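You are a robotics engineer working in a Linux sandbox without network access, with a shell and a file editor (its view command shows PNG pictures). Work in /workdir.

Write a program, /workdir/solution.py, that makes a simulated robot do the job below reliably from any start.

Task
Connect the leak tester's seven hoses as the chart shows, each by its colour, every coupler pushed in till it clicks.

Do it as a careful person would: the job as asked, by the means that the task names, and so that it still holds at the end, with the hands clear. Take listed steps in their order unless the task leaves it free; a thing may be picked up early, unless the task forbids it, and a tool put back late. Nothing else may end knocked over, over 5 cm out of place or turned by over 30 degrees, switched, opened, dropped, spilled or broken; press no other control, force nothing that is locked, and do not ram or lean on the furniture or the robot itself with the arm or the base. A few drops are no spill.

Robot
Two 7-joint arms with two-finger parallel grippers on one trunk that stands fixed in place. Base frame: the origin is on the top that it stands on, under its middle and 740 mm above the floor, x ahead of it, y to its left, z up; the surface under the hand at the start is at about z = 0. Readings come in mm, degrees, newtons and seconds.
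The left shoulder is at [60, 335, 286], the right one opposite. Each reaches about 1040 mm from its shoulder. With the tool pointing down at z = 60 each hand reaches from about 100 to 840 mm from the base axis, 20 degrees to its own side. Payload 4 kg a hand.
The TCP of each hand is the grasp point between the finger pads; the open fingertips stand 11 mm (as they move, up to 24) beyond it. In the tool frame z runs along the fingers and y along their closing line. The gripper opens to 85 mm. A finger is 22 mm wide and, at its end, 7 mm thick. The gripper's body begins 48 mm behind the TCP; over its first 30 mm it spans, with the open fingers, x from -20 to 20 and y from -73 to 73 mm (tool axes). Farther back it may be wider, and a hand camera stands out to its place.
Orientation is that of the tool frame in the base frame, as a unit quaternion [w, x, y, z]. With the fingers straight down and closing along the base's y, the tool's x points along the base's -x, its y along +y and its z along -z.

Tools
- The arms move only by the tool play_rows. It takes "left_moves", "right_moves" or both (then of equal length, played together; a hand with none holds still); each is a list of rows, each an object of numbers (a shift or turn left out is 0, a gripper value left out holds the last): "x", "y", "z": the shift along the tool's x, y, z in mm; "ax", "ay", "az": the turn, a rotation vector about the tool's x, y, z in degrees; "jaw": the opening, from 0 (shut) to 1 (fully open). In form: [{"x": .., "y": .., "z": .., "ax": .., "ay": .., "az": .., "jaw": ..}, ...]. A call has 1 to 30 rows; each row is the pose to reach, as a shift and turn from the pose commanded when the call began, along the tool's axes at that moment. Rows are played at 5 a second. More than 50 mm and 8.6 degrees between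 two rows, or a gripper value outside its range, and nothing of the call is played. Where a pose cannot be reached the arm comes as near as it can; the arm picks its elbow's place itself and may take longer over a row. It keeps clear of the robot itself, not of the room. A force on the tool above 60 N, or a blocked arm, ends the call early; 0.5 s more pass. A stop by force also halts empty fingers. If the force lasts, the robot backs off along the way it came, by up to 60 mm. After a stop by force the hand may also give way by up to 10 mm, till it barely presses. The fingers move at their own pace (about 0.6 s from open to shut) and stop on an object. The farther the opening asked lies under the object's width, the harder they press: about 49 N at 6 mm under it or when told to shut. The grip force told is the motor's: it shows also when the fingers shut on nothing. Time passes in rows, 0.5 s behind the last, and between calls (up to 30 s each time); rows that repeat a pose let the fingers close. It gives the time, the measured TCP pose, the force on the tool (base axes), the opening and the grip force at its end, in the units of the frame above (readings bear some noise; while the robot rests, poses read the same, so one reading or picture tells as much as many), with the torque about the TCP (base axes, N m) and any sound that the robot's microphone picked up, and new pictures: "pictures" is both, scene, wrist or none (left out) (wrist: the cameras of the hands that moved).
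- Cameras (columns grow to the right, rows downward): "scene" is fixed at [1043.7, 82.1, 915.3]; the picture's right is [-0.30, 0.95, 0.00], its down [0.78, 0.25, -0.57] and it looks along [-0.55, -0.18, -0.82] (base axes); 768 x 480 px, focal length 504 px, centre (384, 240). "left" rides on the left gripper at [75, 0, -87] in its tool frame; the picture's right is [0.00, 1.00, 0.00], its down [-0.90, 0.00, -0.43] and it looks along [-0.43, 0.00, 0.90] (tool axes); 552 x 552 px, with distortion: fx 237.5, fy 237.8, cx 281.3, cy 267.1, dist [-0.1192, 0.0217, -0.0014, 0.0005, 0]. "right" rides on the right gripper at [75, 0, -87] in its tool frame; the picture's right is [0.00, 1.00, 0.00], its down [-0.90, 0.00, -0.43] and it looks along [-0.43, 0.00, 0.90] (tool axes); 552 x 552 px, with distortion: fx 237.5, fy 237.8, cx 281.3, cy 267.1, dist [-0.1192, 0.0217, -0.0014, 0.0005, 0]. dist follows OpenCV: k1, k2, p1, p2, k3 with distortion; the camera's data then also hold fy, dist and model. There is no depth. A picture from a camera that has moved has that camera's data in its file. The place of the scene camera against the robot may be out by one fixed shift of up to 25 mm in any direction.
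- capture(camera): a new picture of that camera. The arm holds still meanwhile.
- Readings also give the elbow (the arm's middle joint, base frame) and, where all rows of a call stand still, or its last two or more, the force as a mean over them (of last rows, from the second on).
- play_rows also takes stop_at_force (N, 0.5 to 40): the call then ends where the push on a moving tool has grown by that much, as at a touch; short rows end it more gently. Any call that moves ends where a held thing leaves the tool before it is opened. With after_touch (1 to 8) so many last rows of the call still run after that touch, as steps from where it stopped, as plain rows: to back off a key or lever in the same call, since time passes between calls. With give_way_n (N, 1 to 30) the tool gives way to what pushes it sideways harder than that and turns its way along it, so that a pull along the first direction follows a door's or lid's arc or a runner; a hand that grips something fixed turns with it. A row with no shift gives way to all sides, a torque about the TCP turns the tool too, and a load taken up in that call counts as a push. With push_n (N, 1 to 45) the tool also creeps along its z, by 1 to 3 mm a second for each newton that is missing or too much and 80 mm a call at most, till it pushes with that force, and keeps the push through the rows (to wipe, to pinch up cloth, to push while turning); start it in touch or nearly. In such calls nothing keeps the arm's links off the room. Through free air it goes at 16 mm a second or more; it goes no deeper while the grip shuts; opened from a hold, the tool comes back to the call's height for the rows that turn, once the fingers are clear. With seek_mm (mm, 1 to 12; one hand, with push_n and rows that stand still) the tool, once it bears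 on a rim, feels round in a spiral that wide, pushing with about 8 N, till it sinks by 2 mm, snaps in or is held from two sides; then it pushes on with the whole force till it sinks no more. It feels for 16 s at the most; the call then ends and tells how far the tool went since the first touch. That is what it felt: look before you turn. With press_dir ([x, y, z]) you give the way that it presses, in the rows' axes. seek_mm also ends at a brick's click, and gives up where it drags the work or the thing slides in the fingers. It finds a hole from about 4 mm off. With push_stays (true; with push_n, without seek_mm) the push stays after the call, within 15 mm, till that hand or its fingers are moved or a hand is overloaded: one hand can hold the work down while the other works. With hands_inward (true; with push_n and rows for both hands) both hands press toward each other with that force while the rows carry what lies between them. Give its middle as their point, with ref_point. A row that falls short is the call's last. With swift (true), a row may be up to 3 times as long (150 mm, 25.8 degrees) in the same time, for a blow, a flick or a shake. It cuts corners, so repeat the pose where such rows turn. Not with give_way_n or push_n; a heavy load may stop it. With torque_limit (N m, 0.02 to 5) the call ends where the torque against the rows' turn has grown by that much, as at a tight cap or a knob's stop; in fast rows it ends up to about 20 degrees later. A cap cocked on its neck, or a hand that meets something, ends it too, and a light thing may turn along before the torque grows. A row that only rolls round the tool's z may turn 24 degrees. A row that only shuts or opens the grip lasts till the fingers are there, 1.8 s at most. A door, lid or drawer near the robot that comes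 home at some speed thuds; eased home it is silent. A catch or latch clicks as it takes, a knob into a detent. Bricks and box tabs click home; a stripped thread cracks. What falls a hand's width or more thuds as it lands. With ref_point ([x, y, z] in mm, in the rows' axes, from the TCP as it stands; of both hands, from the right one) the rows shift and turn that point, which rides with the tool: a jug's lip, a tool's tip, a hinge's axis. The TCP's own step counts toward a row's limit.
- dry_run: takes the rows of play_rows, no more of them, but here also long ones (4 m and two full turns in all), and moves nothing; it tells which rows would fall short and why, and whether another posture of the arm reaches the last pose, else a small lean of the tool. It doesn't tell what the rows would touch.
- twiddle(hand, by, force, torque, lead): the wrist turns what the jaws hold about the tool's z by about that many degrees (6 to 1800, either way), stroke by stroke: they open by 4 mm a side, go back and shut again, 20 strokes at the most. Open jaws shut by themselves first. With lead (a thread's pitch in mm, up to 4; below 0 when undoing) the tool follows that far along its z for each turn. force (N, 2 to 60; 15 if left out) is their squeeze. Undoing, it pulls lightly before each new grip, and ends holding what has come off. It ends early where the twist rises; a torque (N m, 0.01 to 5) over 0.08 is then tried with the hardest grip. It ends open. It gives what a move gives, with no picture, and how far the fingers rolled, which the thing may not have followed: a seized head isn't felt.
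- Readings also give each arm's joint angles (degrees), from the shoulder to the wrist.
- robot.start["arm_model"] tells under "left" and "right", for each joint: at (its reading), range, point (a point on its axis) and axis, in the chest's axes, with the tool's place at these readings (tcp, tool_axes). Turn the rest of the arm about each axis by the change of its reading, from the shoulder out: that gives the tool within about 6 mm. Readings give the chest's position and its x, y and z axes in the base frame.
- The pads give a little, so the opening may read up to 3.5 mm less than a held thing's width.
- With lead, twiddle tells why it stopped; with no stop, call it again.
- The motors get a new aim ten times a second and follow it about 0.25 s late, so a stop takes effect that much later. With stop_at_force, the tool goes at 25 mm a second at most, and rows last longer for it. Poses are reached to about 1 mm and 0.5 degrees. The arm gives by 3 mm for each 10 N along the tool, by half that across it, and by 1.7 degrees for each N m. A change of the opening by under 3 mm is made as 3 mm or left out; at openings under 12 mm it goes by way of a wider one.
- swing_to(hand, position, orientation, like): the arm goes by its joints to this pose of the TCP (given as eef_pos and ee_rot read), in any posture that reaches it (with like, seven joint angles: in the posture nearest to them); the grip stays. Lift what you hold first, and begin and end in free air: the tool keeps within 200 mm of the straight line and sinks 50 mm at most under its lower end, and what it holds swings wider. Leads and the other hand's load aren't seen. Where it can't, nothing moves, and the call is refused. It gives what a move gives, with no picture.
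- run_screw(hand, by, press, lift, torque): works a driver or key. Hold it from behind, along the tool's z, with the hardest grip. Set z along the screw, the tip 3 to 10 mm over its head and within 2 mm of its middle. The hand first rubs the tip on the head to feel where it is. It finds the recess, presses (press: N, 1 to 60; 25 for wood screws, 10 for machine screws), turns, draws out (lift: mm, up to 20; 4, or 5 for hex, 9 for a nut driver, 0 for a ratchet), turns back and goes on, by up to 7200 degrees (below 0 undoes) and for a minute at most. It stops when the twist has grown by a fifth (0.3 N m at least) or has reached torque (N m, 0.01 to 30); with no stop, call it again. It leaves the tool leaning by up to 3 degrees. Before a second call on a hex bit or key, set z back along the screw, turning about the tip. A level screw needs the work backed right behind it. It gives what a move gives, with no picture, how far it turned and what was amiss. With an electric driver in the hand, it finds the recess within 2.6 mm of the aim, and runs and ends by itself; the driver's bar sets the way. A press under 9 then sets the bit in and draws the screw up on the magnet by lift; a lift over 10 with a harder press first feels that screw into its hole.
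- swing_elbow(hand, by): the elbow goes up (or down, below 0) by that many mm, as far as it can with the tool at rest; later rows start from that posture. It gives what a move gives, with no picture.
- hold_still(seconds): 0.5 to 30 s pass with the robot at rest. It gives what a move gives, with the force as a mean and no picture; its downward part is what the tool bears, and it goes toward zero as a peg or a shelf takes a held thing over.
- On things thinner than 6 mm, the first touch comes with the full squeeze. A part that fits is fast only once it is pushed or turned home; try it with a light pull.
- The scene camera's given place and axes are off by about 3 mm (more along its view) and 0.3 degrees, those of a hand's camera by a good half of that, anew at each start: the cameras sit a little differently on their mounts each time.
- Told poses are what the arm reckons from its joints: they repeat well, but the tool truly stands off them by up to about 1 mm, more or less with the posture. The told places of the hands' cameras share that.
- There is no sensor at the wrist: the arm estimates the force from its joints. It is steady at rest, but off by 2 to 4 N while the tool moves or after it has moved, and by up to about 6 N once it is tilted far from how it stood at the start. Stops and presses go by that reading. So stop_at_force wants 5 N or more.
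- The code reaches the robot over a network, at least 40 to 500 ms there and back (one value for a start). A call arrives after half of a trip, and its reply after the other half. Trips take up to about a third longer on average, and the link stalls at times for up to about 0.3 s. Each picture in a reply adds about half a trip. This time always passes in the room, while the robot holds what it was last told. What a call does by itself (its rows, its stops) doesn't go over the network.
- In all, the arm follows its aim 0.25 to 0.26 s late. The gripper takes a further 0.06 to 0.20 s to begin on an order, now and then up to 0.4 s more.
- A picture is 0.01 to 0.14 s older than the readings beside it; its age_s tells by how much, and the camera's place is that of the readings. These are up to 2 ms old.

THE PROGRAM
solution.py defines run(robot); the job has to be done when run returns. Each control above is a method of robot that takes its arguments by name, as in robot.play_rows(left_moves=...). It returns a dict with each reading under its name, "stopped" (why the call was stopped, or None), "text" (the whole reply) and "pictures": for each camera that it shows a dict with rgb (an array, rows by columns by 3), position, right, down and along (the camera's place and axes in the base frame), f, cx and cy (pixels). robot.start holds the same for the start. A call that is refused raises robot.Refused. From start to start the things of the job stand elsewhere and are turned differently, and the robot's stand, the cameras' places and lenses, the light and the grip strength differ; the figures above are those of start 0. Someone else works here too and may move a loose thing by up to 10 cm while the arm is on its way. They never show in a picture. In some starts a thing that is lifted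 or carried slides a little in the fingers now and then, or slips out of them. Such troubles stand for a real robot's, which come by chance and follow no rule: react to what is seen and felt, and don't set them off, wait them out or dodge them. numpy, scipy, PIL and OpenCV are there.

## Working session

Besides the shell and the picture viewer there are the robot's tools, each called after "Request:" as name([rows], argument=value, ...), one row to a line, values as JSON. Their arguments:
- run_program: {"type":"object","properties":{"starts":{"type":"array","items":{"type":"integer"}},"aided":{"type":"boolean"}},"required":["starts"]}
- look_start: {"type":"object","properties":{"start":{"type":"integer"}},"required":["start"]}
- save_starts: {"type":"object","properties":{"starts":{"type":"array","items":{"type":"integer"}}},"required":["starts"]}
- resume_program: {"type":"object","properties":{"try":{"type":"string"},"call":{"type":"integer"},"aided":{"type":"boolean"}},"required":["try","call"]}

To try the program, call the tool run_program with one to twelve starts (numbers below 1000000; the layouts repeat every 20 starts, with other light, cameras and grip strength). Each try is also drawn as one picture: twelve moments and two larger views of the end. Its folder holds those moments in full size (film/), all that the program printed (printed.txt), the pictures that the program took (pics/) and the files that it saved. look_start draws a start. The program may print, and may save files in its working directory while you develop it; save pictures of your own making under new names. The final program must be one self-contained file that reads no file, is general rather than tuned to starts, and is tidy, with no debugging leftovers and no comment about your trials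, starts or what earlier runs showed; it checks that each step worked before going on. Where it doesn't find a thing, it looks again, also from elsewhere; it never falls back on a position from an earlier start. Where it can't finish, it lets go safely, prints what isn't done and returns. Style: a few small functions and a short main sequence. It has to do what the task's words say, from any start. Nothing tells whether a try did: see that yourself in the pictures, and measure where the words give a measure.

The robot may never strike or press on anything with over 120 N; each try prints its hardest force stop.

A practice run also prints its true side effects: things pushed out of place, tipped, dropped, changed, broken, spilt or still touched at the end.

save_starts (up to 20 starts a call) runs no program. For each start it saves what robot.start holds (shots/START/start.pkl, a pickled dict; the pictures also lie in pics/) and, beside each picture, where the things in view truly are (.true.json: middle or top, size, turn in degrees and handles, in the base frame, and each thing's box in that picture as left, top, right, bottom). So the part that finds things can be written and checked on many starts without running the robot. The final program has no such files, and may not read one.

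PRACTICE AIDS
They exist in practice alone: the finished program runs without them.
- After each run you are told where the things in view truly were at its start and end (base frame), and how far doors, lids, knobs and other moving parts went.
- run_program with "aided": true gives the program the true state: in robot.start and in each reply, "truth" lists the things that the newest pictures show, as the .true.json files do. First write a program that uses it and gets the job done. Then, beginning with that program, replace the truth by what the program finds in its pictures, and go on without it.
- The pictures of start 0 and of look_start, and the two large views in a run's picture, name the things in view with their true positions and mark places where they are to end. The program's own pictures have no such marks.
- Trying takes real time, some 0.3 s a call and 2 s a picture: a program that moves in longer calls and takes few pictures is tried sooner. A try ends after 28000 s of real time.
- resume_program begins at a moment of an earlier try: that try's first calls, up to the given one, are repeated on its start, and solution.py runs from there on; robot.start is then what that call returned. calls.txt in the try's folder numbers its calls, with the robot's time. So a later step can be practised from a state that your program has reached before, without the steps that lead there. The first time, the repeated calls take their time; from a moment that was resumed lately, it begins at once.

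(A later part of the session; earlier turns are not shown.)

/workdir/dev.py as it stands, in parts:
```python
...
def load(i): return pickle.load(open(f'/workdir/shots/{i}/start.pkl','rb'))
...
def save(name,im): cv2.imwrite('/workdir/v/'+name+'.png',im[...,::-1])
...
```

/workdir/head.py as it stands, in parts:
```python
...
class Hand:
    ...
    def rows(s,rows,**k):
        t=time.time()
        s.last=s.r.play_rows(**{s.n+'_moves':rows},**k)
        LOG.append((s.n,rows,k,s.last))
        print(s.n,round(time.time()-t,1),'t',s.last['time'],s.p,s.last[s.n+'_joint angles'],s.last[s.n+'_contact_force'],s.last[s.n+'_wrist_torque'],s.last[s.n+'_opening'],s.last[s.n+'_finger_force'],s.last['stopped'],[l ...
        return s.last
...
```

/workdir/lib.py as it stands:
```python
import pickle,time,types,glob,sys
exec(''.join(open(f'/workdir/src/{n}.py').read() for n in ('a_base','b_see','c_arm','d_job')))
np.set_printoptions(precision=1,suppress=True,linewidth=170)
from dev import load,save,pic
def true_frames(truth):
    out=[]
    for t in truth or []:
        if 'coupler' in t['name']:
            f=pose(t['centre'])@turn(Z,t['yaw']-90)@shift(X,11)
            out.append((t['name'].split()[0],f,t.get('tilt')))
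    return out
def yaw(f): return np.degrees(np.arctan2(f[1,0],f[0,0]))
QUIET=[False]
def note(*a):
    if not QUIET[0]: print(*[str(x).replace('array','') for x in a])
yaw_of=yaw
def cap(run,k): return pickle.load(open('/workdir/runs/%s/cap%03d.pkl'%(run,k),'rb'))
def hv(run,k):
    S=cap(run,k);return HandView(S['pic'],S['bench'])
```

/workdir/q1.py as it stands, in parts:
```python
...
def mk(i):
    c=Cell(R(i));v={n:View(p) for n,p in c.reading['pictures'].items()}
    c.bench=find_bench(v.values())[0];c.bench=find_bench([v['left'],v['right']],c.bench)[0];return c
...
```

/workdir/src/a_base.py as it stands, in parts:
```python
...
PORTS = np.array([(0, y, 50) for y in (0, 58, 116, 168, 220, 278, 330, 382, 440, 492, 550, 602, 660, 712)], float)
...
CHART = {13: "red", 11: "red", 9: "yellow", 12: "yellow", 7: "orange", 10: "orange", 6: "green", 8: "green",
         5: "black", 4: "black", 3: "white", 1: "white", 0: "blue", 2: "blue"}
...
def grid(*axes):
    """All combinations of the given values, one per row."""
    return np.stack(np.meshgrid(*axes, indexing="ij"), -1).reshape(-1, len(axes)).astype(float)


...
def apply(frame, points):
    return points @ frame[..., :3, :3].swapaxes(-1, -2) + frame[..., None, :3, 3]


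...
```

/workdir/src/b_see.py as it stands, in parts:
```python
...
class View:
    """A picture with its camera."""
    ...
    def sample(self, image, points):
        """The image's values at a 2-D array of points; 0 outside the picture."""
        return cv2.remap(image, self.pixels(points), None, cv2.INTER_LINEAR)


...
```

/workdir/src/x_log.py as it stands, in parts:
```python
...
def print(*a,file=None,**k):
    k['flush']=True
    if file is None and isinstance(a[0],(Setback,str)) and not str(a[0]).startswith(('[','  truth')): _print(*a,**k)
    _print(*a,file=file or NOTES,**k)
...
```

View /workdir/v/a.png

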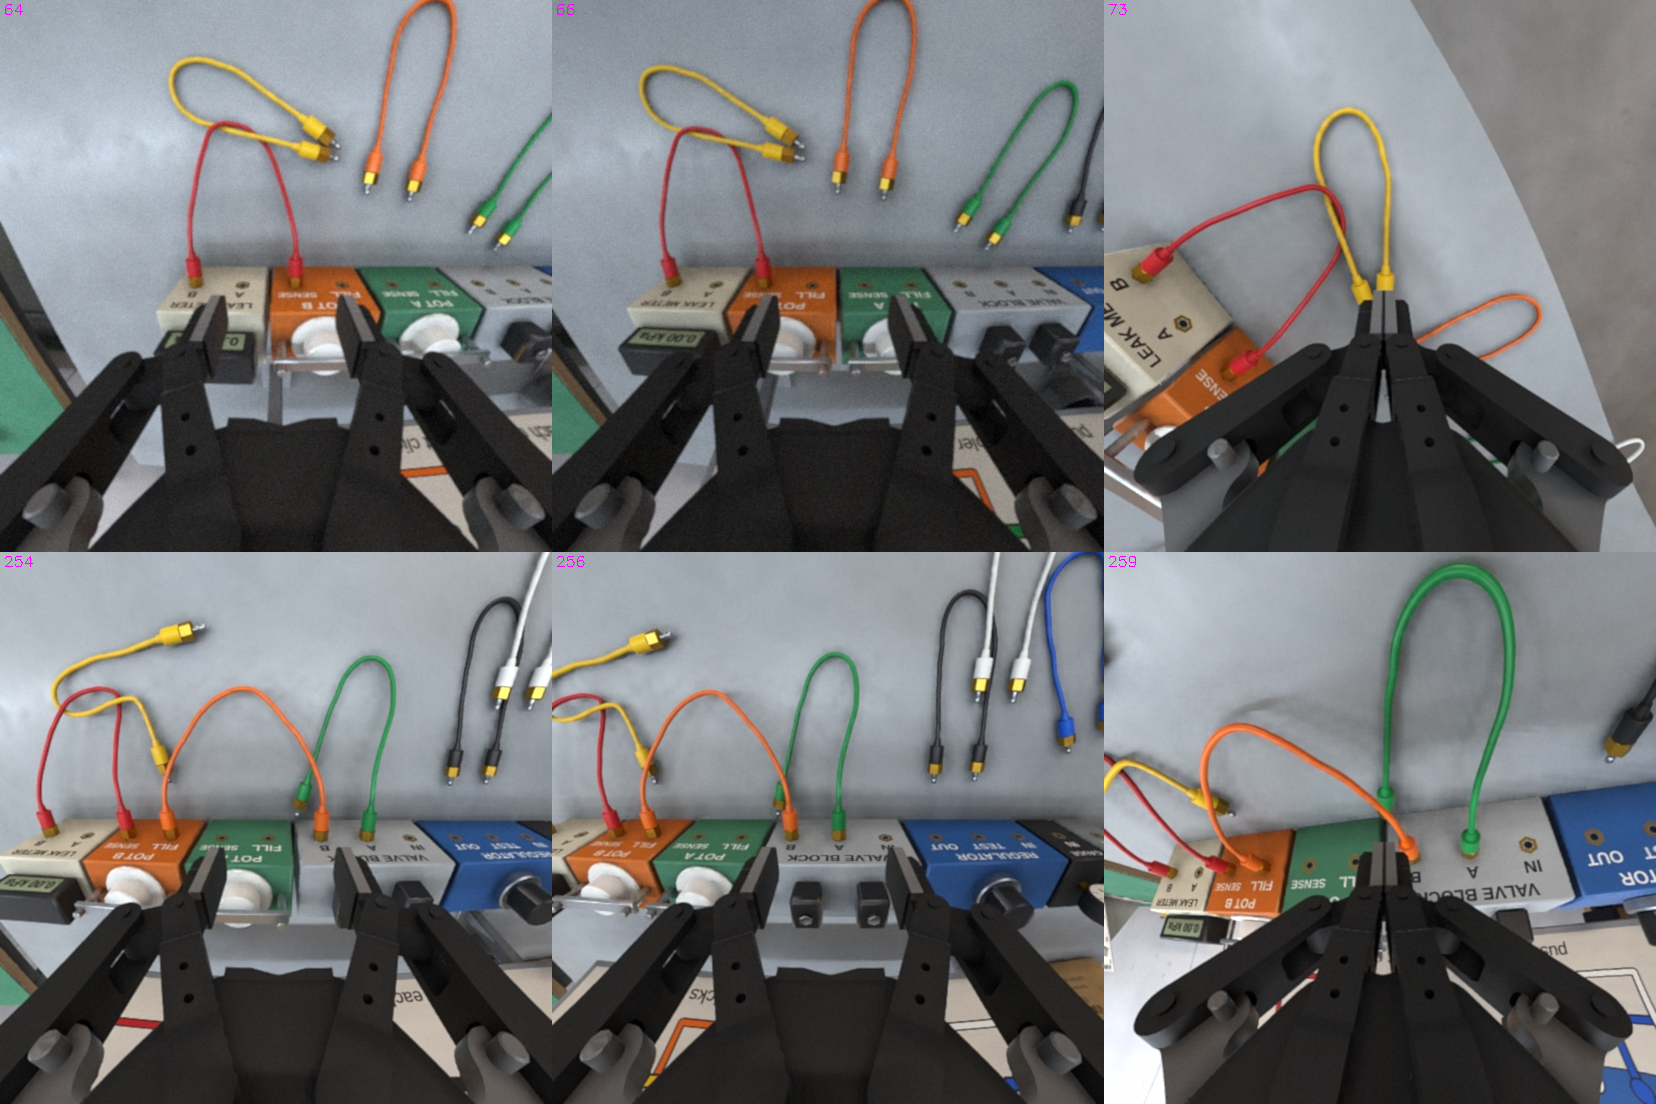

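```bash
cd /workdir; cat > nt.sh <<'E'
#!/bin/bash
grep -v -E "^(press|touch|    fit|way down|relaxed|  truth err)" runs/$1/notes.txt | sed -E 's/    fit [a-z]+ [-0-9. ]+$//; s/([0-9]\.[0-9]{2})[0-9]+/\1/g; s/ tilt (0|-1|-0);/;/g' | cut -c1-200 | tr '\n' '|' | sed 's/|==/\n==/g'; echo
E
chmod +x nt.sh; ./nt.sh 012_start4; echo; ./nt.sh 012_start10
```

```text
== 13 red 0 0.0|[4] [6] |  found [137 705   8] yaw -20; [120 656   8] yaw -20; TRUE|plan 18 left [inf inf] [ 0. -4.  0.  0.] crowd [0.0]|plan 594 left [ 5.1 10.5] [180.  -6.  10.   0.] crowd [0.0]|[9] hover [-1.3 -0.2] 0 0.91|grip 0.0 0.0 30.0 0.0 aside 14.0|shut -0.7 15.6|lay down 130.0 537.0 25.0 15.5|it found no way there; nothing moved
== 13 red 1 41.4|[21] [23] |  found [146 722   8] yaw -22; [122 656   8] yaw -14; TRUE|plan 18 left [inf inf] [ 0. -4.  0.  0.] crowd [0.0]|plan 594 left [ 7.1 11.2] [  0.   0. -40.   0.] crowd [0.0]|[26] hover [-0.7 -0.8] 0 0.91|grip 0.0 0.0 30.0 0.0 aside -14.0|shut -0.4 15.6|lay down 70.0 537.0 -25.0 inf|out of the left arm's reach
== 13 red 2 74.3|[38] [40] |  found [145 728   8] yaw -19; [125 657   8] yaw -8; TRUE|plan 18 left [inf inf] [ 0. -4.  0.  0.] crowd [0.0]|plan 594 left [ 6.3 21.9] [  0.   0. -30.   0.] crowd [0.0]|[45] hover [-1.3 -1.2] 1 0.93|grip 0.0 0.0 30.0 0.02 aside -14.0|shut -0.5 15.6|lay down 110.0 612.0 25.0 11.6|the red coupler needs another grip
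== 13 red 3 117.1|[63] [65] |  found [110 635   8] yaw -16; [110 611   8] yaw 25; TRUE|plan 18 left [26.1  inf] [0. 4. 0. 0.] crowd [0.92]|plan 594 left [ 9.1 11.8] [210.   6.  10.  30.] crowd [0.01]|[68] hover [-1.5  0.8] 0 0.9|grip 0.0 0.0 30.0 0.69 aside -27.0|shut 0.1 4.5|lay down 130.0 537.0 0.0 14.0|the red coupler needs another grip
== 11 red 0 160.1|[83] [85] |  found [127 536   8] yaw -26; [131 504   8] yaw 33; TRUE|plan 18 right [26.1 21. ] [ 0.  4. 10.  0.] crowd [0.99]|plan 594 left [ 7.8 10.2] [-30.  -6. -20.  30.] crowd [0.03]|[92] hover [2.7 5.5] 6 0.56|grip 0.0 0.0 30.0 3.99 aside 14.0|something is in the way at the red coupler
== 11 red 1 204.0|[100] [102] |  found [127 541   8] yaw -25; [131 509   8] yaw 34; TRUE|plan 18 right [29.4 20. ] [ 0.  4. 10.  0.] crowd [0.99]|plan 594 right [16.8 13.2] [-30.   6.  20.  30.] crowd [0.52]|[105] hover [-0.   1.2] 5 0.57|grip 0.0 0.0 30.0 3.98 aside 14.0|something is in the way at the red coupler
== 11 red 2 229.7|[113] [115] |  found [126 541   8] yaw -25; [130 509   8] yaw 34; TRUE|plan 18 right [28.5 21.3] [ 0.  4. 10.  0.] crowd [0.99]|plan 594 right [17.  14.6] [180.   6.  20.  45.] crowd [0.54]|[118] hover [0.5 1.5] 5 0.58|grip 0.0 0.0 30.0 3.98 aside 14.0|something is in the way at the red coupler
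== 11 red 3 255.3|[126] [128] |  found [131 509   8] yaw 34; [126 541   8] yaw -24; TRUE|plan 18 right [28.2 22.5] [ 0.  4. 10.  0.] crowd [0.99]|plan 594 right [15.7 12.8] [  0.  -6. -30.  45.] crowd [0.31]|[131] hover [-0.   1.2] 5 0.58|grip 0.0 0.0 30.0 3.98 aside 14.0|something is in the way at the red coupler
== 9 yellow 0 281.0|[139] [141] |  found [130 578   8] yaw -12; [118 526   8] yaw -14; TRUE|plan 18 right [28.8 18.8] [ 0.  4. 10.  0.] crowd [1.0]|plan 594 right [19.3 16.5] [ 0.  0. 10.  0.] crowd [1.0]|[144] hover [ 0.3 -0.5] 2 0.54|grip 0.0 0.0 30.0 4.0 aside -27.0|something is in the way at the yellow coupler
== 9 yellow 1 303.1|[152] [154] |  found [130 578   8] yaw -12; [116 530   8] yaw -14; TRUE|plan 18 right [29.3 19. ] [ 0.  4. 15.  0.] crowd [1.0]|plan 594 right [19.3 17.4] [0. 0. 0. 0.] crowd [1.0]|[157] hover [ 3.5 -1.3] -1 0.51|grip 0.0 0.0 30.0 4.0 aside -27.0|something is in the way at the yellow coupler
== 9 yellow 2 323.6|[165] [167] |  found [130 578   8] yaw -12; [115 532   8] yaw -18; TRUE|plan 18 right [29.4 19.7] [ 0.  0. 15.  0.] crowd [1.0]|plan 594 right [20.4 18.5] [0. 0. 0. 0.] crowd [1.0]|[170] hover [ 3.  -0.8] 2 0.49|grip 0.0 0.0 30.0 4.0 aside -27.0|something is in the way at the yellow coupler
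== 9 yellow 3 344.7|[178] [180] |  found [130 578   8] yaw -12; [115 530   8] yaw -15; TRUE|plan 18 right [30.1 19.9] [ 0. -4. 15.  0.] crowd [1.0]|plan 594 right [21.8 18.9] [30.  6. 10.  0.] crowd [1.0]|[183] hover [ 3.3 -1.2] 0 0.5|grip 0.0 0.0 30.0 4.0 aside 40.0|something is in the way at the yellow coupler
== 12 yellow 0 368.0|[191] [193] |  found [130 578   8] yaw -13; [116 530   8] yaw -16; TRUE|plan 18 right [14.   5.1] [ 0.  4. 15.  0.] crowd [0.0]|[196] hover [ 2.8 -0.5] 0 0.53|grip 0.0 0.0 22.0 1.15 aside 14.0|shut -0.3 15.6|[205] port [ 6.2 -0.9] 1.09 squint 0.25 strength [49.1]|the yellow coupler has not clicked yet
== 12 yellow 1 412.8|[223] [225] |  found [ 31 657  51] yaw 12 tilt -18; [ 19 671  35] yaw 26 tilt -28; TRUE|plan 54 right [20.6  6. ] [ 0. 30. 10.  0.] crowd [0.15]|[228] hover [-2.5  3. ] 2 0.5|grip 0.0 0.0 30.0 0.26 aside -27.0|shut -0.2 15.3|the yellow coupler has not clicked yet
== 12 yellow 2 444.0|[246] [248] |  found [107 530   8] yaw 51; [ 31 659  49] yaw 14 tilt -18; TRUE|plan 54 right [13.7  4.7] [ 0. 30. 20.  0.] crowd [0.02]|[251] hover [0.2 0. ] 1 0.44|grip 0.0 0.0 30.0 0.0 aside -14.0|shut -0.0 15.6|the yellow coupler has not clicked yet
== 12 yellow 3 474.0|[269] [271] |  found [107 530   8] yaw 50; [ 30 661  46] yaw 14 tilt -18; TRUE|plan 54 right [16.1  6.5] [ 0. 30. 10.  0.] crowd [0.10]|[274] hover [-0.7 -1.7] 2 0.51|grip 0.0 0.0 30.0 0.11 aside -14.0|shut -0.5 15.3|the yellow coupler has not clicked yet
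== 7 orange 0 504.4|[294] [296] |  found [101 471   8] yaw 9; [110 421   8] yaw 10; TRUE [ 98 417   9] yaw 11; [ 90 468   8] yaw 10;|plan 18 right [13.1  1.9] [ 0.  0. 10.  0.] crowd [0.0]|[299] hover [1.8 0.2] 1 0.77|grip 0.0 0.0 30.0 0.0 aside 14.0|shut -0.2 15.6|[308] port [ 6.2 -1.8] 1.24 squint 1.0 strength [48.6]
== 10 orange 0 548.1|[323] [325] |  found [ 26 380  45] yaw -3 tilt -10; [ 72 471   8] yaw -33; TRUE [ 15 380  50] yaw -0; [ 61 477   8] yaw -33;|plan 18 right [11.4  3.2] [ 0.  0. 10.  0.] crowd [0.0]|[328] hover [ 2.2 -1.5] -1 0.8|grip 0.0 0.0 30.0 0.01 aside 14.0|shut -0.3 15.6|[337] port [ 4.2 -0.2] 1.04 squint -0.37 strength [49.7]|the orange coupler has not clicked yet
== 10 orange 1 592.1|[355] [357] |  found [ 26 381  44] yaw -2 tilt -10; [ 30 550  45] yaw 4 tilt -10; TRUE [ 15 380  50] yaw 1; [ 20 549  49] yaw 1 tilt -3;|plan 54 right [25.5 17.2] [ 0. 20. 10.  0.] crowd [0.99]|[360] hover [ 3.5 -1.3] -2 0.23|the orange coupler is no longer where it was
== 10 orange 2 606.8|[364] [366] |  found [ 26 381  46] yaw -0 tilt -6; [ 30 550  48] yaw 8 tilt -22; TRUE [ 15 380  50] yaw 1; [ 20 549  49] yaw 1 tilt -3;|plan 54 right [25.7 18.6] [ 0. 20.  5.  0.] crowd [0.99]|[369] hover [ 2.8 -1. ] 3 0.34|grip 0.0 0.0 30.0 3.96 aside 40.0|shut 0.1 15.6|the orange coupler has not clicked yet|not connected: [13, 11, 9, 12, 10, 6, 8, 5, 4, 3, 1, 0, 2] tries 20 pops 0|

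== 13 red 0 0.0|[4] [6] |  found [119 666   8] yaw -18; [134 715   8] yaw -18; TRUE|plan 18 left [inf inf] [ 0. -4.  0.  0.] crowd [0.0]|plan 594 left [ 4.9 10.8] [  0.   6. -10.   0.] crowd [0.0]|[9] hover [-0.2  1. ] 1 0.88|grip 0.0 0.0 30.0 0.0 aside -14.0|shut -0.2 15.1|lay down 90.0 627.0 25.0 2.6|the red coupler needs another grip
== 13 red 1 40.2|[24] [26] |  found [ 86 656   8] yaw -21; [ 86 631   8] yaw 23; TRUE|plan 18 left [22.8  inf] [0. 0. 0. 0.] crowd [0.87]|plan 594 left [ 6.2 11.8] [ 30.   0. -10.  30.] crowd [0.00]|[29] hover [4.1 4. ] -8 0.1|the red coupler is no longer where it was
== 13 red 2 51.4|[33] [35] |  found [ 86 656   8] yaw -21; [ 86 631   8] yaw 23; TRUE|plan 18 left [24. inf] [0. 4. 0. 0.] crowd [0.87]|plan 594 left [ 6.4 13.1] [ 30.   0. -20.  30.] crowd [0.01]|[38] hover [-13.8 -13.1] -14 0.0|the red coupler is no longer where it was
== 13 red 3 63.0|[42] [44] |  found [ 86 656   8] yaw -21; [ 86 631   8] yaw 23; TRUE|plan 18 left [23.1  inf] [0. 0. 0. 0.] crowd [0.87]|plan 594 left [ 7.  13.5] [ 30.   0. -20.  30.] crowd [0.00]|[47] hover [-13.8 -13.1] -14 0.0|the red coupler is no longer where it was
== 11 red 0 76.5|[51] [53] |  found [ 86 656   8] yaw -21; [ 86 631   8] yaw 23; TRUE|plan 18 left [20.5  inf] [0. 4. 0. 0.] crowd [0.81]|plan 594 left [ 5.4 12.8] [-30.   0. -10.  30.] crowd [0.01]|[56] hover [ 3.1 -2. ] 8 0.0|the red coupler is no longer where it was
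== 11 red 1 88.5|[60] [62] |  found [ 86 656   8] yaw -21; [ 86 631   8] yaw 23; TRUE|plan 18 left [21.1  inf] [0. 0. 0. 0.] crowd [0.83]|plan 594 left [ 6.6 14.9] [-30.   0. -10.  45.] crowd [0.0]|[65] hover [-13.8 -13.1] -14 0.0|the red coupler is no longer where it was
== 11 red 2 99.5|[69] [71] |  found [ 86 656   8] yaw -21; [ 85 631   8] yaw 23; TRUE|plan 18 left [21.9  inf] [0. 4. 0. 0.] crowd [0.81]|plan 594 left [ 8.1 15.7] [-30.   0. -10.  45.] crowd [0.05]|[74] hover [0.5 0.2] -1 0.8|grip -3.0 -2.0 30.0 3.53 aside 14.0|shut -0.2 15.1|[85] port [3.5 1.9] 1.03 squint -1.25 strength [37.2]
== 9 yellow 0 139.8|[102] [104] |  found [159 584   8] yaw 4; [163 533   8] yaw 4; TRUE|plan 18 right [inf 5.4] [ 0.  4. 15.  0.] crowd [0.03]|[111] hover [0.2 2. ] 2 0.52|grip 0.0 -2.0 30.0 0.96 aside 14.0|shut -0.2 15.7|[120] port [1.9 0.8] 1.18 squint 1.75 strength [48.]
== 12 yellow 0 193.0|[138] [140] |  found [ 93 599   9] yaw -25 tilt -28; [ 40 492  49] yaw -0 tilt -10; TRUE|plan 18 right [inf 7.4] [ 0.  0. 10.  0.] crowd [0.0]|[143] hover [ 7.4 -1.6] -14 0.48|grip 0.0 0.0 30.0 0.14 aside 27.0|shut 3.8 4.0|lay down 110.0 456.0 25.0 5.2|the yellow coupler needs another grip
== 12 yellow 1 226.6|[160] [162] |  found [110 439   8] yaw 88; [ 42 492  49] yaw 2 tilt -14; TRUE|plan 18 right [11.5  8.3] [ 0. -4. 10.  0.] crowd [0.0]|[165] hover [ 5.8 -1. ] -4 0.54|grip 0.0 0.0 30.0 0.0 aside 27.0|shut 0.6 0.0|the fingers did not shut on the yellow coupler alone
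== 12 yellow 2 249.2|[174] [176] |  found [ 74 436   8] yaw 50; [ 39 493  50] yaw 2 tilt -4; TRUE|plan 18 right [13.3  9.4] [ 0.  4. 10.  0.] crowd [0.0]|[179] hover [3.3 2.3] 3 0.51|grip 0.0 0.0 26.0 0.17 aside 14.0|shut 2.7 0.0|the fingers did not shut on the yellow coupler alone
== 12 yellow 3 272.6|[188] [190] |  found [ 46 448  19] yaw -149 tilt -26; [ 40 491  51] yaw -2 tilt -4; TRUE|plan 18 left [inf inf] [ 0. -4.  0.  0.] crowd [1.0]|plan 594 right [24.8 22.8] [150.   6.  50.  45.] crowd [0.68]|[193] hover [-1.5  5.3] -7 0.53|grip 0.0 0.0 30.0 3.99 aside 14.0|shut -0.6 0.0|the fingers did not shut on the yellow coupler alone
== 7 orange 0 296.1|[202] [204] |  found [ 42 469   8] yaw 21; [ 43 466  20] yaw 135 tilt -6; TRUE [ 31 465   8] yaw 20; [ 25 482   8] yaw 35;|plan 18 left [inf inf] [ 0. -4.  0.  0.] crowd [1.0]|plan 594 right [24.4 21.2] [210.   6.  50.  45.] crowd [0.54]|[207] hover [-6.5 -7.2] -12 0.43|grip 0.0 0.0 30.0 4.0 aside -40.0|something is in the way at the orange coupler
== 7 orange 1 318.8|[215] [217] |  found [ 42 468   8] yaw 18; [ 40 480  29] yaw 53 tilt -28; TRUE [ 31 465   8] yaw 19; [ 25 482   8] yaw 35;|plan 18 left [inf inf] [ 0. -4.  0.  0.] crowd [0.95]|plan 594 right [10.8  9. ] [ 0.  0.  0. 45.] crowd [0.28]|[220] hover [-13.8 -13.1] -14 0.0|the orange coupler is no longer where it was
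== 7 orange 2 332.0|[224] [226] |  found [ 42 468   8] yaw 18; [ 46 472  37] yaw -94 tilt -6; TRUE [ 31 465   8] yaw 19; [ 25 482   8] yaw 35;|plan 18 left [inf inf] [ 0. -4.  0.  0.] crowd [0.95]|plan 594 right [10.2  8.4] [ 0.  0.  0. 45.] crowd [0.33]|[229] hover [-13.8 -13.1] -14 0.0|the orange coupler is no longer where it was
== 7 orange 3 343.9|[233] [235] |  found [ 42 468   8] yaw 18; [ 48 473  42] yaw -105 tilt -4; TRUE [ 31 465   8] yaw 19; [ 25 482   8] yaw 35;|plan 18 left [inf inf] [ 0. -4.  0.  0.] crowd [0.95]|plan 594 right [13.6 10.4] [ 0.  6. 10. 45.] crowd [0.40]|[238] hover [-13.8 -13.1] -14 0.0|the orange coupler is no longer where it was
== 10 orange 0 356.8|[242] [244] |  found [ 42 468   8] yaw 19; [ 45 473  38] yaw -90 tilt -8; TRUE [ 31 465   8] yaw 19; [ 25 482   8] yaw 35;|plan 18 left [inf inf] [ 0. -4.  0.  0.] crowd [1.0]|plan 594 right [14.2 10.5] [150.   6.  30.  45.] crowd [0.07]|[247] hover [-13.8 -13.1] -14 0.0|the orange coupler is no longer where it was
== 10 orange 1 372.0|[251] [253] |  found [ 42 468   8] yaw 18; [ 46 473  39] yaw -96 tilt -8; TRUE [ 31 465   8] yaw 19; [ 25 482   8] yaw 35;|plan 18 left [inf inf] [ 0. -4.  0.  0.] crowd [1.0]|plan 594 right [15.6 13.5] [150.   6.  30.  45.] crowd [0.20]|[256] hover [-6.4 12.7] -14 0.26|grip 0.0 0.0 30.0 3.92 aside 27.0|shut -0.7 0.0|the fingers did not shut on the orange coupler alone
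== 10 orange 2 397.6|[265] [267] |  found [ 42 468   8] yaw 18; [ 49 473  42] yaw -103 tilt -2; TRUE [ 31 465   8] yaw 19; [ 25 482   8] yaw 35;|plan 18 left [inf inf] [ 0. -4.  0.  0.] crowd [0.99]|plan 594 right [21.2 19.2] [150.   6.  20.  45.] crowd [0.67]|[270] hover [-6.   7.7] -13 0.36|grip 0.0 0.0 30.0 3.94 aside 14.0|shut -0.1 0.0|the fingers did not shut on the orange coupler alone
== 10 orange 3 421.1|[279] [281] |  found [ 42 468   8] yaw 19; [ 48 474  41] yaw -103 tilt -6; TRUE [ 31 465   8] yaw 19; [ 25 482   8] yaw 35;|plan 18 left [inf inf] [ 0. -4.  0.  0.] crowd [0.99]|plan 594 right [22.2 17.5] [150.   6.  30.  45.] crowd [0.61]|[284] hover [-7.9 12.5] -12 0.3|grip 0.0 0.0 30.0 3.98 aside 14.0|shut -0.9 0.0|the fingers did not shut on the orange coupler alone|not connected: [13, 12, 7, 10, 6, 8, 5, 4, 3, 1, 0, 2] tries 20 pops 0|
```

```bash
cd /workdir; python -c "import mujoco" 2>&1 | tail -1; which gcc g++ cc clang; python -c "import numba" 2>&1 | tail -1; cat dev.py q1.py | head -70; python - <<'E'
import pickle
L=pickle.load(open('layouts.pkl','rb'));print(type(L),len(L));print(str(L[0])[:1500])
E
```

```text
ModuleNotFoundError: No module named 'numba'
import pickle, json, numpy as np, cv2
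def load(i): return pickle.load(open(f'/workdir/shots/{i}/start.pkl','rb'))
def ray(cam,u,v):
    p=np.array([[[u,v]]],float)
    K=np.array([[cam['f'],0,cam['cx']],[0,cam.get('fy',cam['f']),cam['cy']],[0,0,1]])
    d=np.array(cam.get('dist',np.zeros(5)),float)
    x,y=cv2.undistortPointsIter(p,K,d,None,None,(3,50,1e-9))[0,0]
    return x*np.array(cam['right'])+y*np.array(cam['down'])+np.array(cam['along'])
def onz(cam,u,v,z):
    r=ray(cam,u,v);p=np.array(cam['position']);return p+r*(z-p[2])/r[2]
def onplane(cam,u,v,p0,n):
    r=ray(cam,u,v);p=np.array(cam['position']);return p+r*((p0-p)@n)/(r@n)
def project(cam,P):
    P=np.asarray(P,float)-np.array(cam['position'])
    z=P@np.array(cam['along']);x=P@np.array(cam['right'])/z;y=P@np.array(cam['down'])/z
    k1,k2,p1,p2,k3=cam.get('dist',np.zeros(5));r=x*x+y*y;g=1+r*(k1+r*(k2+r*k3))
    return np.stack([cam['cx']+cam['f']*(x*g+2*p1*x*y+p2*(r+2*x*x)),cam['cy']+cam.get('fy',cam['f'])*(y*g+p1*(r+2*y*y)+2*p2*x*y)],-1)
def rect(cam,o,eu,ev,us,vs):
    P=o+us[None,:,None]*eu+vs[:,None,None]*ev
    m=project(cam,P).astype(np.float32)
    return cv2.remap(cam['rgb'],m[...,0],m[...,1],cv2.INTER_CUBIC)
def pic(path):
    c=json.load(open(path+'.json'));c={k:(np.array(v) if isinstance(v,list) else v) for k,v in c.items()}
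    c['rgb']=cv2.imread(path+'.png')[...,::-1].copy();return c
def save(name,im): cv2.imwrite('/workdir/v/'+name+'.png',im[...,::-1])
def tri(obs):
    A=np.zeros((3,3));b=np.zeros(3)
    for cam,u,v in obs:
        r=ray(cam,u,v);r/=np.linalg.norm(r);M=np.eye(3)-np.outer(r,r);A+=M;b+=M@np.array(cam['position'])
    return np.linalg.solve(A,b)
np.set_printoptions(precision=1,suppress=True,linewidth=170)
from lib import *
L=pickle.load(open('layouts.pkl','rb'))
class R:
    def __init__(s,i): s.start=load(i)
def mk(i):
    c=Cell(R(i));v={n:View(p) for n,p in c.reading['pictures'].items()}
    c.bench=find_bench(v.values())[0];c.bench=find_bench([v['left'],v['right']],c.bench)[0];return c
LIM=np.array([39,39,39,39,9,9,9])*1000.
def cap(arm,j,pt,d):
    P,A,T=arm.forward(j)
    lever=np.abs((np.cross(A,pt[:,None]-P)@d))
    return (LIM/lever.clip(1)).min(1)
if __name__=='__main__':
  for i in map(int,sys.argv[1:]):
    c=mk(i);print('layout',i,[apply(inv(c.bench),a.shoulder[None])[0] for a in c.arms])
    for port in (0,2,4,6,8,9,10,11,12,13):
        out=[]
        for arm in c.arms:
            G=grid((0,5,10,15,20,30,40,50),range(-50,51,10),range(-90,91,10))
            holds=np.array([grips([0],[0],[p])[0][0] for p in (0,5,10,15,20,30,40,50)])[np.repeat(np.arange(8),11*19)]
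            res=[]
            ok=True
            for off in ((NOSE+STANDOFF,0,35),(NOSE-NIPPLE,0,0)):
                f=c.bench@pose(PORTS[port]+off)
                j,r=arm.inverse(f@turn(X,G[:,1])@holds,G[:,2]);ok=ok&r&(arm.room(j)>5)&(j[:,5]>15)&(j[:,3]>15)
            cp=cap(arm,j,np.tile(f[:3,3],(len(j),1)),c.bench[:3,0])*ok
            # pickable at d 60..110 near port
            pk=np.zeros(8,bool)
            hs=holds[::11*19]
            for k in range(8):
                fr=c.bench@pose(grid((70,100),PORTS[port,1]+np.array([-40,0]),[8]))
                pk[k]=np.isfinite(arm.posture(with_hover(fr@hs[k]))[0]).any()
            pick=pk[np.repeat(np.arange(8),11*19)]
            for m in (pick&(np.abs(G[:,2])<=60)&(np.abs(G[:,1])<=30),pick,pick|True):
                b=(cp*m).argmax();res.append('%3.0f %-16s'%((cp*m)[b],G[b].astype(int) if (cp*m)[b] else ''))
            out.append(''.join(res))
        print(port,' | '.join(out))
<class 'dict'> 20
[419.    0.5  44.5]which: no gcc in (/usr/local/sbin:/usr/local/bin:/usr/sbin:/usr/bin:/sbin:/bin)
which: no g++ in (/usr/local/sbin:/usr/local/bin:/usr/sbin:/usr/bin:/sbin:/bin)
which: no cc in (/usr/local/sbin:/usr/local/bin:/usr/sbin:/usr/bin:/sbin:/bin)
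which: no clang in (/usr/local/sbin:/usr/local/bin:/usr/sbin:/usr/bin:/sbin:/bin)
```

```bash
cd /workdir; cat > r1.py <<'E'
from q1 import *
ims=[];B={}
for i in range(20):
    c=mk(i);B[i]=c.bench;v=View(c.reading['pictures']['scene'])
    P=apply(c.bench,grid(np.arange(-10,400,1.25),np.arange(-150,860,1.25),[5])).reshape(328,-1,3)
    im=v.sample(v.rgb,P).clip(0,255).astype(np.uint8).copy()
    for p in CHART: cv2.circle(im,(int((PORTS[p,1]+150)/1.25),8),4,dict(red=(255,0,0),yellow=(255,255,0),orange=(255,128,0),green=(0,200,0),black=(0,0,0),white=(255,255,255),blue=(0,0,255))[CHART[p]],-1)
    cv2.putText(im,str(i),(3,30),0,.9,(255,0,255),2);ims.append(cv2.resize(im,None,fx=.6,fy=.6,interpolation=cv2.INTER_AREA))
pickle.dump(B,open('benches.pkl','wb'))
save('a',np.vstack([np.hstack(ims[k:k+4]) for k in range(0,20,4)]))
E
python r1.py
```

```text
(no output)
```

View /workdir/v/a.png

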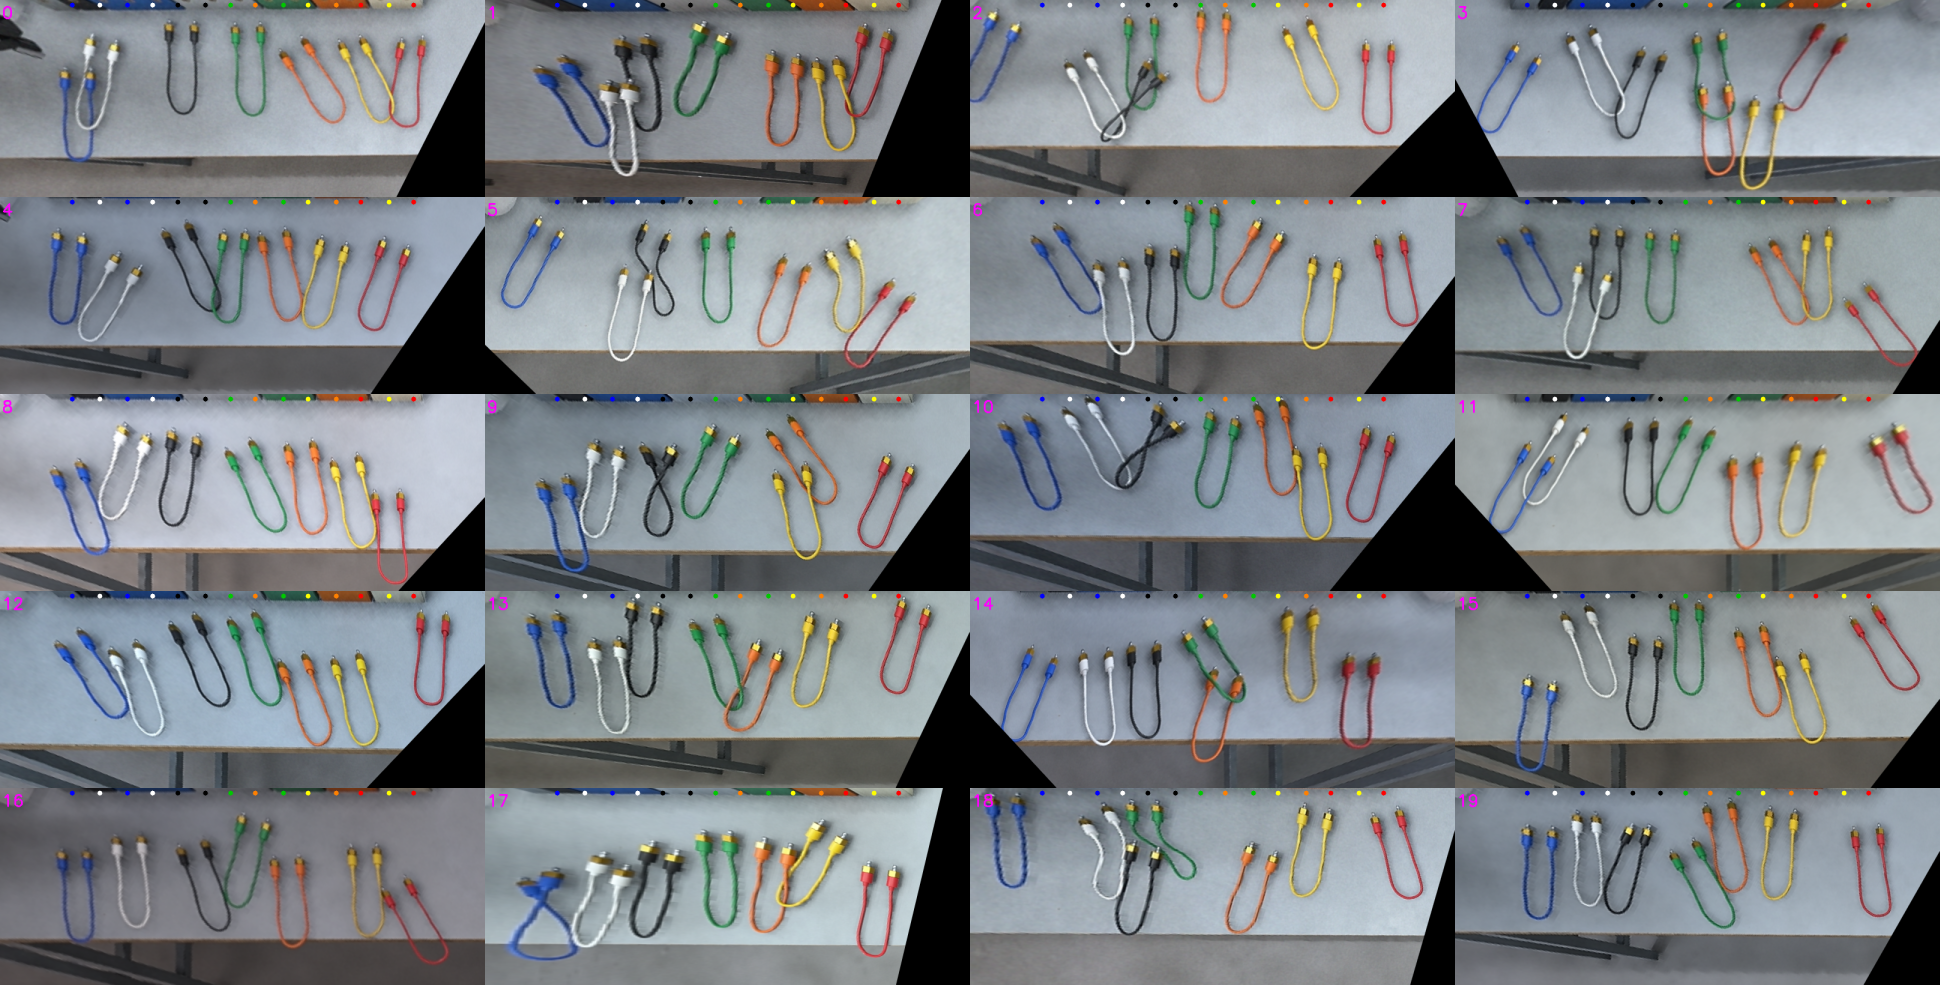

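```bash
cd /workdir; awk '/^== 12 yellow 0/,/^== 12 yellow 2/' runs/012_start4/notes.txt | grep -E "^(==|press|touch|relaxed|\[[0-9]+\] port)" | cut -c1-150; awk '/^== 7 orange 0/,0' runs/012_start4/notes.txt | grep -E "^(==|press|touch|relaxed|\[[0-9]+\] port)"| cut -c1-150
```

```text
== 12 yellow 0 368.0
[205] port [ 6.2 -0.9] 1.09 squint 0.25 strength [49.1]
touch 0 6.5 depth 0.6 [-0.6  6.8] [ 0 -1  0] F [ 9 -4 -2]
touch 0 -1 depth 3.3 [-0.1 -0.8] [0 0 0] F [ 9 -2  0]
press depth 4.0 [-0.2 -1.1] [0 0 0] F [11 -1 -2]
press depth 6.4 [-0.2 -1.2] [0 0 0] F [12  1 -2]
press depth 6.7 [ 0.2 -1.2] [0 0 0] F [15 -1 -1]
press depth 6.7 [ 0.  -1.1] [0 0 0] F [17 -2 -1]
press depth 7.2 [-0.4 -0.9] [0 0 0] F [21 -1 -2]
press depth 7.9 [ 0.  -1.1] [0 0 0] F [23  2 -2]
press depth 7.9 [-0.  -1.1] [0 0 0] F [28  0 -1]
press depth 8.7 [-0.1 -1. ] [0 0 0] F [29  0 -1]
relaxed depth 8.6 [-0. -1.] [0 0 0] F [ 2  0 -1]
== 12 yellow 1 412.8
press depth 8.4 [-1.8 -0.1] [0 0 0] F [ 4 -4 -1]
press depth 8.4 [-2.1 -0.3] [0 0 0] F [ 8 -1 -1]
press depth 8.4 [-2.3 -0.1] [ 0  0 -1] F [11 -2 -1]
press depth 8.4 [-2. -0.] [0 0 0] F [14 -1  0]
press depth 8.5 [-1.8 -0.2] [0 0 0] F [18  1 -1]
press depth 8.5 [-1.9 -0.1] [0 0 0] F [20  0 -2]
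press depth 8.5 [-2.1 -0.2] [ 0  0 -1] F [23 -1  0]
relaxed depth 8.6 [-1.9 -0.3] [0 0 0] F [ 1 -2  0]
== 12 yellow 2 444.0
== 7 orange 0 504.4
[308] port [ 6.2 -1.8] 1.24 squint 1.0 strength [48.6]
touch 0 6.5 depth 2.1 [0.1 7.2] [ 0 -1  0] F [ 9  0 -1]
touch 0 -1 depth 6.0 [-0.1 -0.5] [ 0 -1  0] F [9 0 0]
press depth 7.6 [-0.1 -1. ] [0 0 0] F [12 -2  0]
press depth 8.7 [-0.1 -0.9] [0 0 0] F [14 -2  0]
press depth 9.1 [-0.1 -0.6] [0 0 0] F [18  0 -3]
press depth 10.0 [ 0.4 -0.9] [0 0 0] F [21 -3 -1]
press depth 13.8 [ 0.3 -0.8] [0 0 0] F [23 -1 -3] heard: snap
relaxed depth 13.9 [ 0.5 -0.7] [0 0 0] F [ 2  0 -1]
== 10 orange 0 548.1
[337] port [ 4.2 -0.2] 1.04 squint -0.375 strength [49.7]
touch 0 6.5 depth -1.0 [-0.4  6.7] [ 0 -1  0] F [10 -2  0]
touch 0 -1 depth 1.7 [-1.2 -1.2] [ 0 -1  0] F [ 8 -4 -1]
press depth 2.7 [-0.9 -1.3] [0 0 0] F [12 -1  0]
press depth 4.7 [-0.7 -1.3] [0 0 0] F [11 -3  1]
press depth 5.0 [-1.1 -1.5] [ 0  0 -1] F [15 -1 -1]
press depth 5.4 [-1.  -1.2] [0 0 0] F [18  0 -2]
press depth 5.9 [-1.1 -1.1] [0 0 0] F [21  0 -2]
press depth 6.3 [-1.  -1.1] [0 0 0] F [25  0 -2]
press depth 6.5 [-1.3 -1.1] [0 0 0] F [27 -1 -1]
press depth 7.1 [-1.3 -1.4] [0 0 0] F [31  0 -2]
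relaxed depth 7.1 [-1.3 -1.4] [0 0 0] F [ 1 -1  0]
== 10 orange 1 592.1
== 10 orange 2 606.8
press depth 4.2 [-2.3  0.3] [0 0 0] F [ 4 -1  1]
press depth 4.1 [-2.4  0.1] [0 0 0] F [ 8 -1  0]
press depth 4.1 [-2.5  0.2] [0 0 0] F [11 -2  1]
press depth 4.2 [-2.2  0.6] [ 0 -1  0] F [15  0  1]
press depth 4.2 [-2.3  0.3] [0 0 0] F [19  0 -1]
press depth 4.2 [-2.5  0.2] [0 0 0] F [23  1 -1]
press depth 4.3 [-2.3  0.3] [0 0 0] F [27  1  0]
relaxed depth 4.3 [-2.2  0.3] [0 0 0] F [ 1 -1  0]
```

```bash
cd /workdir; for s in 0 1 3 4 10 11; do echo start $s; grep -E "^(==|press)" runs/012_start$s/notes.txt | python -c "
import sys,re
cur=None;rows=[];out=[]
def flush():
    if rows:
        F=[int(re.search(r'F \[\s*(-?\d+)',r).group(1)) for r in rows];D=[float(r.split()[2]) for r in rows]
        sn=['snap' in r for r in rows]
        out.append('%s:%d%s(d%.0f)'%(cur,max(F),'*' if any(sn) else '',D[-1]))
for l in sys.stdin:
    if l.startswith('=='): flush();cur=l.split()[1];rows=[]
    else: rows.append(l)
flush();print(' '.join(out))"; done
```

```text
start 0
11:38*(d15) 9:20*(d8) 7:22*(d14) 10:29*(d4) 6:23*(d15) 5:17*(d13) 4:17*(d12) 3:30*(d15)
start 1
13:22*(d13) 11:35*(d13) 7:38*(d15) 10:24*(d11) 6:21*(d14) 5:41*(d15) 4:32*(d13)
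start 3
13:23*(d12) 11:29*(d12) 9:15*(d10) 12:17*(d10) 7:29*(d12) 10:29*(d10) 8:37(d19) 8:37*(d11) 5:22*(d10) 4:21*(d3) 3:30(d7) 3:26(d9) 3:25(d11) 3:23*(d13) 1:28(d6)
start 4
12:29(d9) 12:23(d8) 12:24(d6) 12:21(d8) 7:23*(d14) 10:31(d7) 10:27(d4)
start 10
11:36*(d14) 9:30*(d10)
start 11
13:27*(d18) 11:28*(d16) 9:23*(d13) 12:22*(d16) 7:23*(d13) 10:33*(d15) 6:18*(d13) 5:23*(d12) 4:25*(d16) 3:33*(d15) 1:22*(d12) 0:27*(d14) 2:38(d13)
```

```bash
cd /workdir; cat > pr.py <<'E'
import sys,re
for run in sys.argv[1:]:
    print(run);cur=None;rows=[];T=[];st=''
    def flush():
        if rows:
            rim=min(T) if T else rows[0][0]
            print(' ',cur,st,'n%d'%len(T),' '.join('%.1f/%d%s'%(d-rim,f,s) for d,f,s in rows))
    for l in open(f'runs/{run}/notes.txt'):
        if l.startswith('=='): flush();cur=l.split()[1];rows=[];T=[];st=''
        elif l.startswith('plan'): st=l.split()[2][0]+re.findall(r'\[[^]]*\]',l)[1].replace(' ','').replace('.',',')
        elif l.startswith('touch'): T.append(float(l.split()[4]))
        elif l.startswith('press'): rows.append((float(l.split()[2]),int(re.search(r'F \[\s*(-?\d+)',l).group(1)),'*' if 'snap' in l else '!' if 'stopped: ' in l and 'None' not in l else ''))
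    flush()
E
python pr.py 012_start{0,1,3,4,10,11}; grep -h -o -E "(blocked|force)[^\[]*" runs/012_start*/log.txt | sort | uniq -c | sort -rn | head
```

```text
012_start0
  11 l[0,0,0,0,] n2 5.3/14 5.4/19 6.2/25 6.3/31 7.2/33 7.3/38 14.2/36*
  9 r[0,4,0,0,] n2 6.3/10 6.8/12 7.3/16 8.5/19 12.1/20*
  7 r[0,0,10,0,] n2 5.8/12 6.3/15 6.9/18 8.0/22 11.7/22*
  10 r[0,4,35,0,] n5 2.8/10 5.2/12 5.3/16 5.9/19 5.9/22 6.8/25 9.0/27 11.4/29*
  6 r[0,0,15,0,] n2 5.9/11 6.6/15 7.7/19 9.9/22 12.0/23*
  5 r[0,0,10,0,] n2 6.9/12 7.8/17 11.9/15*
  4 r[0,0,15,0,] n2 6.3/13 7.2/17 10.8/17*
  3 r[0,0,15,0,] n2 5.9/11 6.7/18 7.7/22 7.8/30 11.9/30*
012_start1
  13 l[0,4,0,0,] n2 6.5/13 7.2/17 8.7/21 12.1/22*
  11 l[0,0,5,0,] n2 6.0/12 6.7/18 7.4/23 8.2/26 8.4/32 8.5/35 13.0/33*
  7 r[0,0,10,0,] n2 3.1/13 5.9/17 6.0/21 6.8/24 7.5/28 7.7/32 7.8/38 12.9/35*
  10 r[0,0,10,0,] n2 4.3/9 5.6/12 6.2/15 6.8/18 6.8/20 8.3/23 10.7/24*
  6 r[0,0,15,0,] n2 5.7/10 6.3/14 7.2/18 7.8/21 12.1/21*
  5 r[0,0,10,0,] n2 3.8/13 6.2/16 6.7/22 6.8/27 7.7/32 8.0/37 9.4/41 15.0/38*
  4 r[0,0,10,0,] n2 3.9/14 5.8/16 6.4/22 6.7/29 9.4/29 11.9/32*
012_start3
  13 l[0,0,25,0,] n2 5.9/12 7.4/18 9.7/21 12.1/23*
  11 l[0,0,25,0,] n2 5.1/11 6.3/17 7.3/24 9.4/26 12.0/29*
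  9 l[0,0,10,0,] n2 5.8/10 6.9/15 10.9/14*
  12 l[0,0,10,0,] n2 5.9/12 7.2/17 11.4/17*
  7 l[0,-4,10,0,] n2 5.3/10 5.8/15 6.6/20 7.7/23 9.9/26 11.9/29*
  10 l[0,0,10,0,] n2 3.6/11 5.9/14 6.6/21 7.8/26 10.8/29*
  8 l[0,0,20,30,] n2 10.4/3 12.6/6 13.5/10 13.6/15 13.7/20 13.7/26 13.7/30 13.8/37
  8 l[0,0,20,30,] n2 5.5/12 6.2/17 6.9/23 7.4/28 7.6/32 7.9/37 12.2/37*
  5 l[0,0,10,0,] n2 6.0/11 6.5/15 7.0/18 7.7/21 11.4/22*
  4 l[0,0,35,0,] n2 5.4/8 5.9/11 6.6/14 7.4/17 8.0/21 11.8/21*
  3 l[0,0,10,0,] n4 2.8/12 3.0/15 3.7/18 5.2/20 5.1/24 5.2/27 5.1/30
  3 l[0,-20,10,0,] n0 0.0/6 -0.1/9 0.1/14 0.0/17 0.2/20 0.5/23 0.8/26
  3 l[0,-20,5,0,] n0 0.0/5 -0.1/8 0.0/12 0.0/15 0.2/19 0.9/22 2.0/25
  3 l[0,-10,40,0,] n0 0.0/6 0.0/10 0.0/13 0.0/18 0.1/22 2.3/23*
  1 l[0,0,10,0,] n2 2.9/10 3.4/13 5.9/13 6.0/15 6.1/19 6.8/21 6.9/25 7.5/28
012_start4
  12 r[0,4,15,0,] n2 3.4/11 5.8/12 6.1/15 6.1/17 6.6/21 7.3/23 7.3/28 8.1/29
  12 r[0,30,10,0,] n0 0.0/4 0.0/8 0.0/11 0.0/14 0.1/18 0.1/20 0.1/23
  12 r[0,30,20,0,] n0 0.0/5 0.0/8 0.0/12 0.0/15 0.0/17 0.0/21 0.1/24
  12 r[0,30,10,0,] n0 0.0/3 0.1/7 0.0/12 0.1/14 0.1/16 0.1/19 0.2/21
  7 r[0,0,10,0,] n2 5.5/12 6.6/14 7.0/18 7.9/21 11.7/23*
  10 r[0,0,10,0,] n2 3.7/12 5.7/11 6.0/15 6.4/18 6.9/21 7.3/25 7.5/27 8.1/31
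  10 r[0,20,5,0,] n0 0.0/4 -0.1/8 -0.1/11 0.0/15 0.0/19 0.0/23 0.1/27
012_start10
  11 l[-30,0,-10,45,] n2 3.6/14 5.9/15 6.0/22 6.6/26 7.3/30 8.0/36 11.8/35*
  9 r[0,4,15,0,] n2 4.2/10 5.7/12 5.8/16 6.4/19 6.5/24 7.8/26 10.4/28 11.8/30*
012_start11
  13 l[0,0,25,0,] n2 5.4/11 6.3/15 6.9/22 8.0/27 13.4/26*
  11 l[0,4,25,0,] n2 5.4/12 6.4/16 7.1/23 8.1/27 12.1/28*
  9 l[0,0,5,0,] n2 6.5/12 7.1/16 8.5/21 11.5/23*
  12 l[0,0,5,0,] n2 6.2/14 7.2/18 10.1/20 12.0/22*
  7 l[0,-4,0,0,] n2 5.8/10 6.1/16 7.0/19 7.7/23 11.0/23*
  10 l[0,-4,0,0,] n2 5.9/11 6.2/18 7.1/22 8.1/26 8.4/33 12.7/31*
  6 r[0,0,5,0,] n2 6.5/13 7.9/18 11.7/18*
  5 r[0,0,0,0,] n2 5.9/12 7.5/18 8.2/22 11.7/23*
  4 r[0,-4,5,0,] n2 8.0/10 8.6/15 9.5/21 10.2/25 14.5/25*
  3 r[0,0,10,0,] n2 5.7/13 6.4/18 7.3/23 7.7/30 7.7/32 12.6/33*
  1 r[0,4,10,0,] n2 6.2/14 6.9/18 8.6/22 11.6/22*
  0 r[0,0,5,0,] n2 5.6/12 6.3/17 7.0/23 7.9/27 11.9/27*
  2 r[0,0,5,0,] n2 5.1/12 5.1/19 5.4/25 6.1/31 7.2/33 7.3/37 7.5/38 10.5/38
      9 force on the tool changed by as muc 
      1 force on the tool changed by as much 
```

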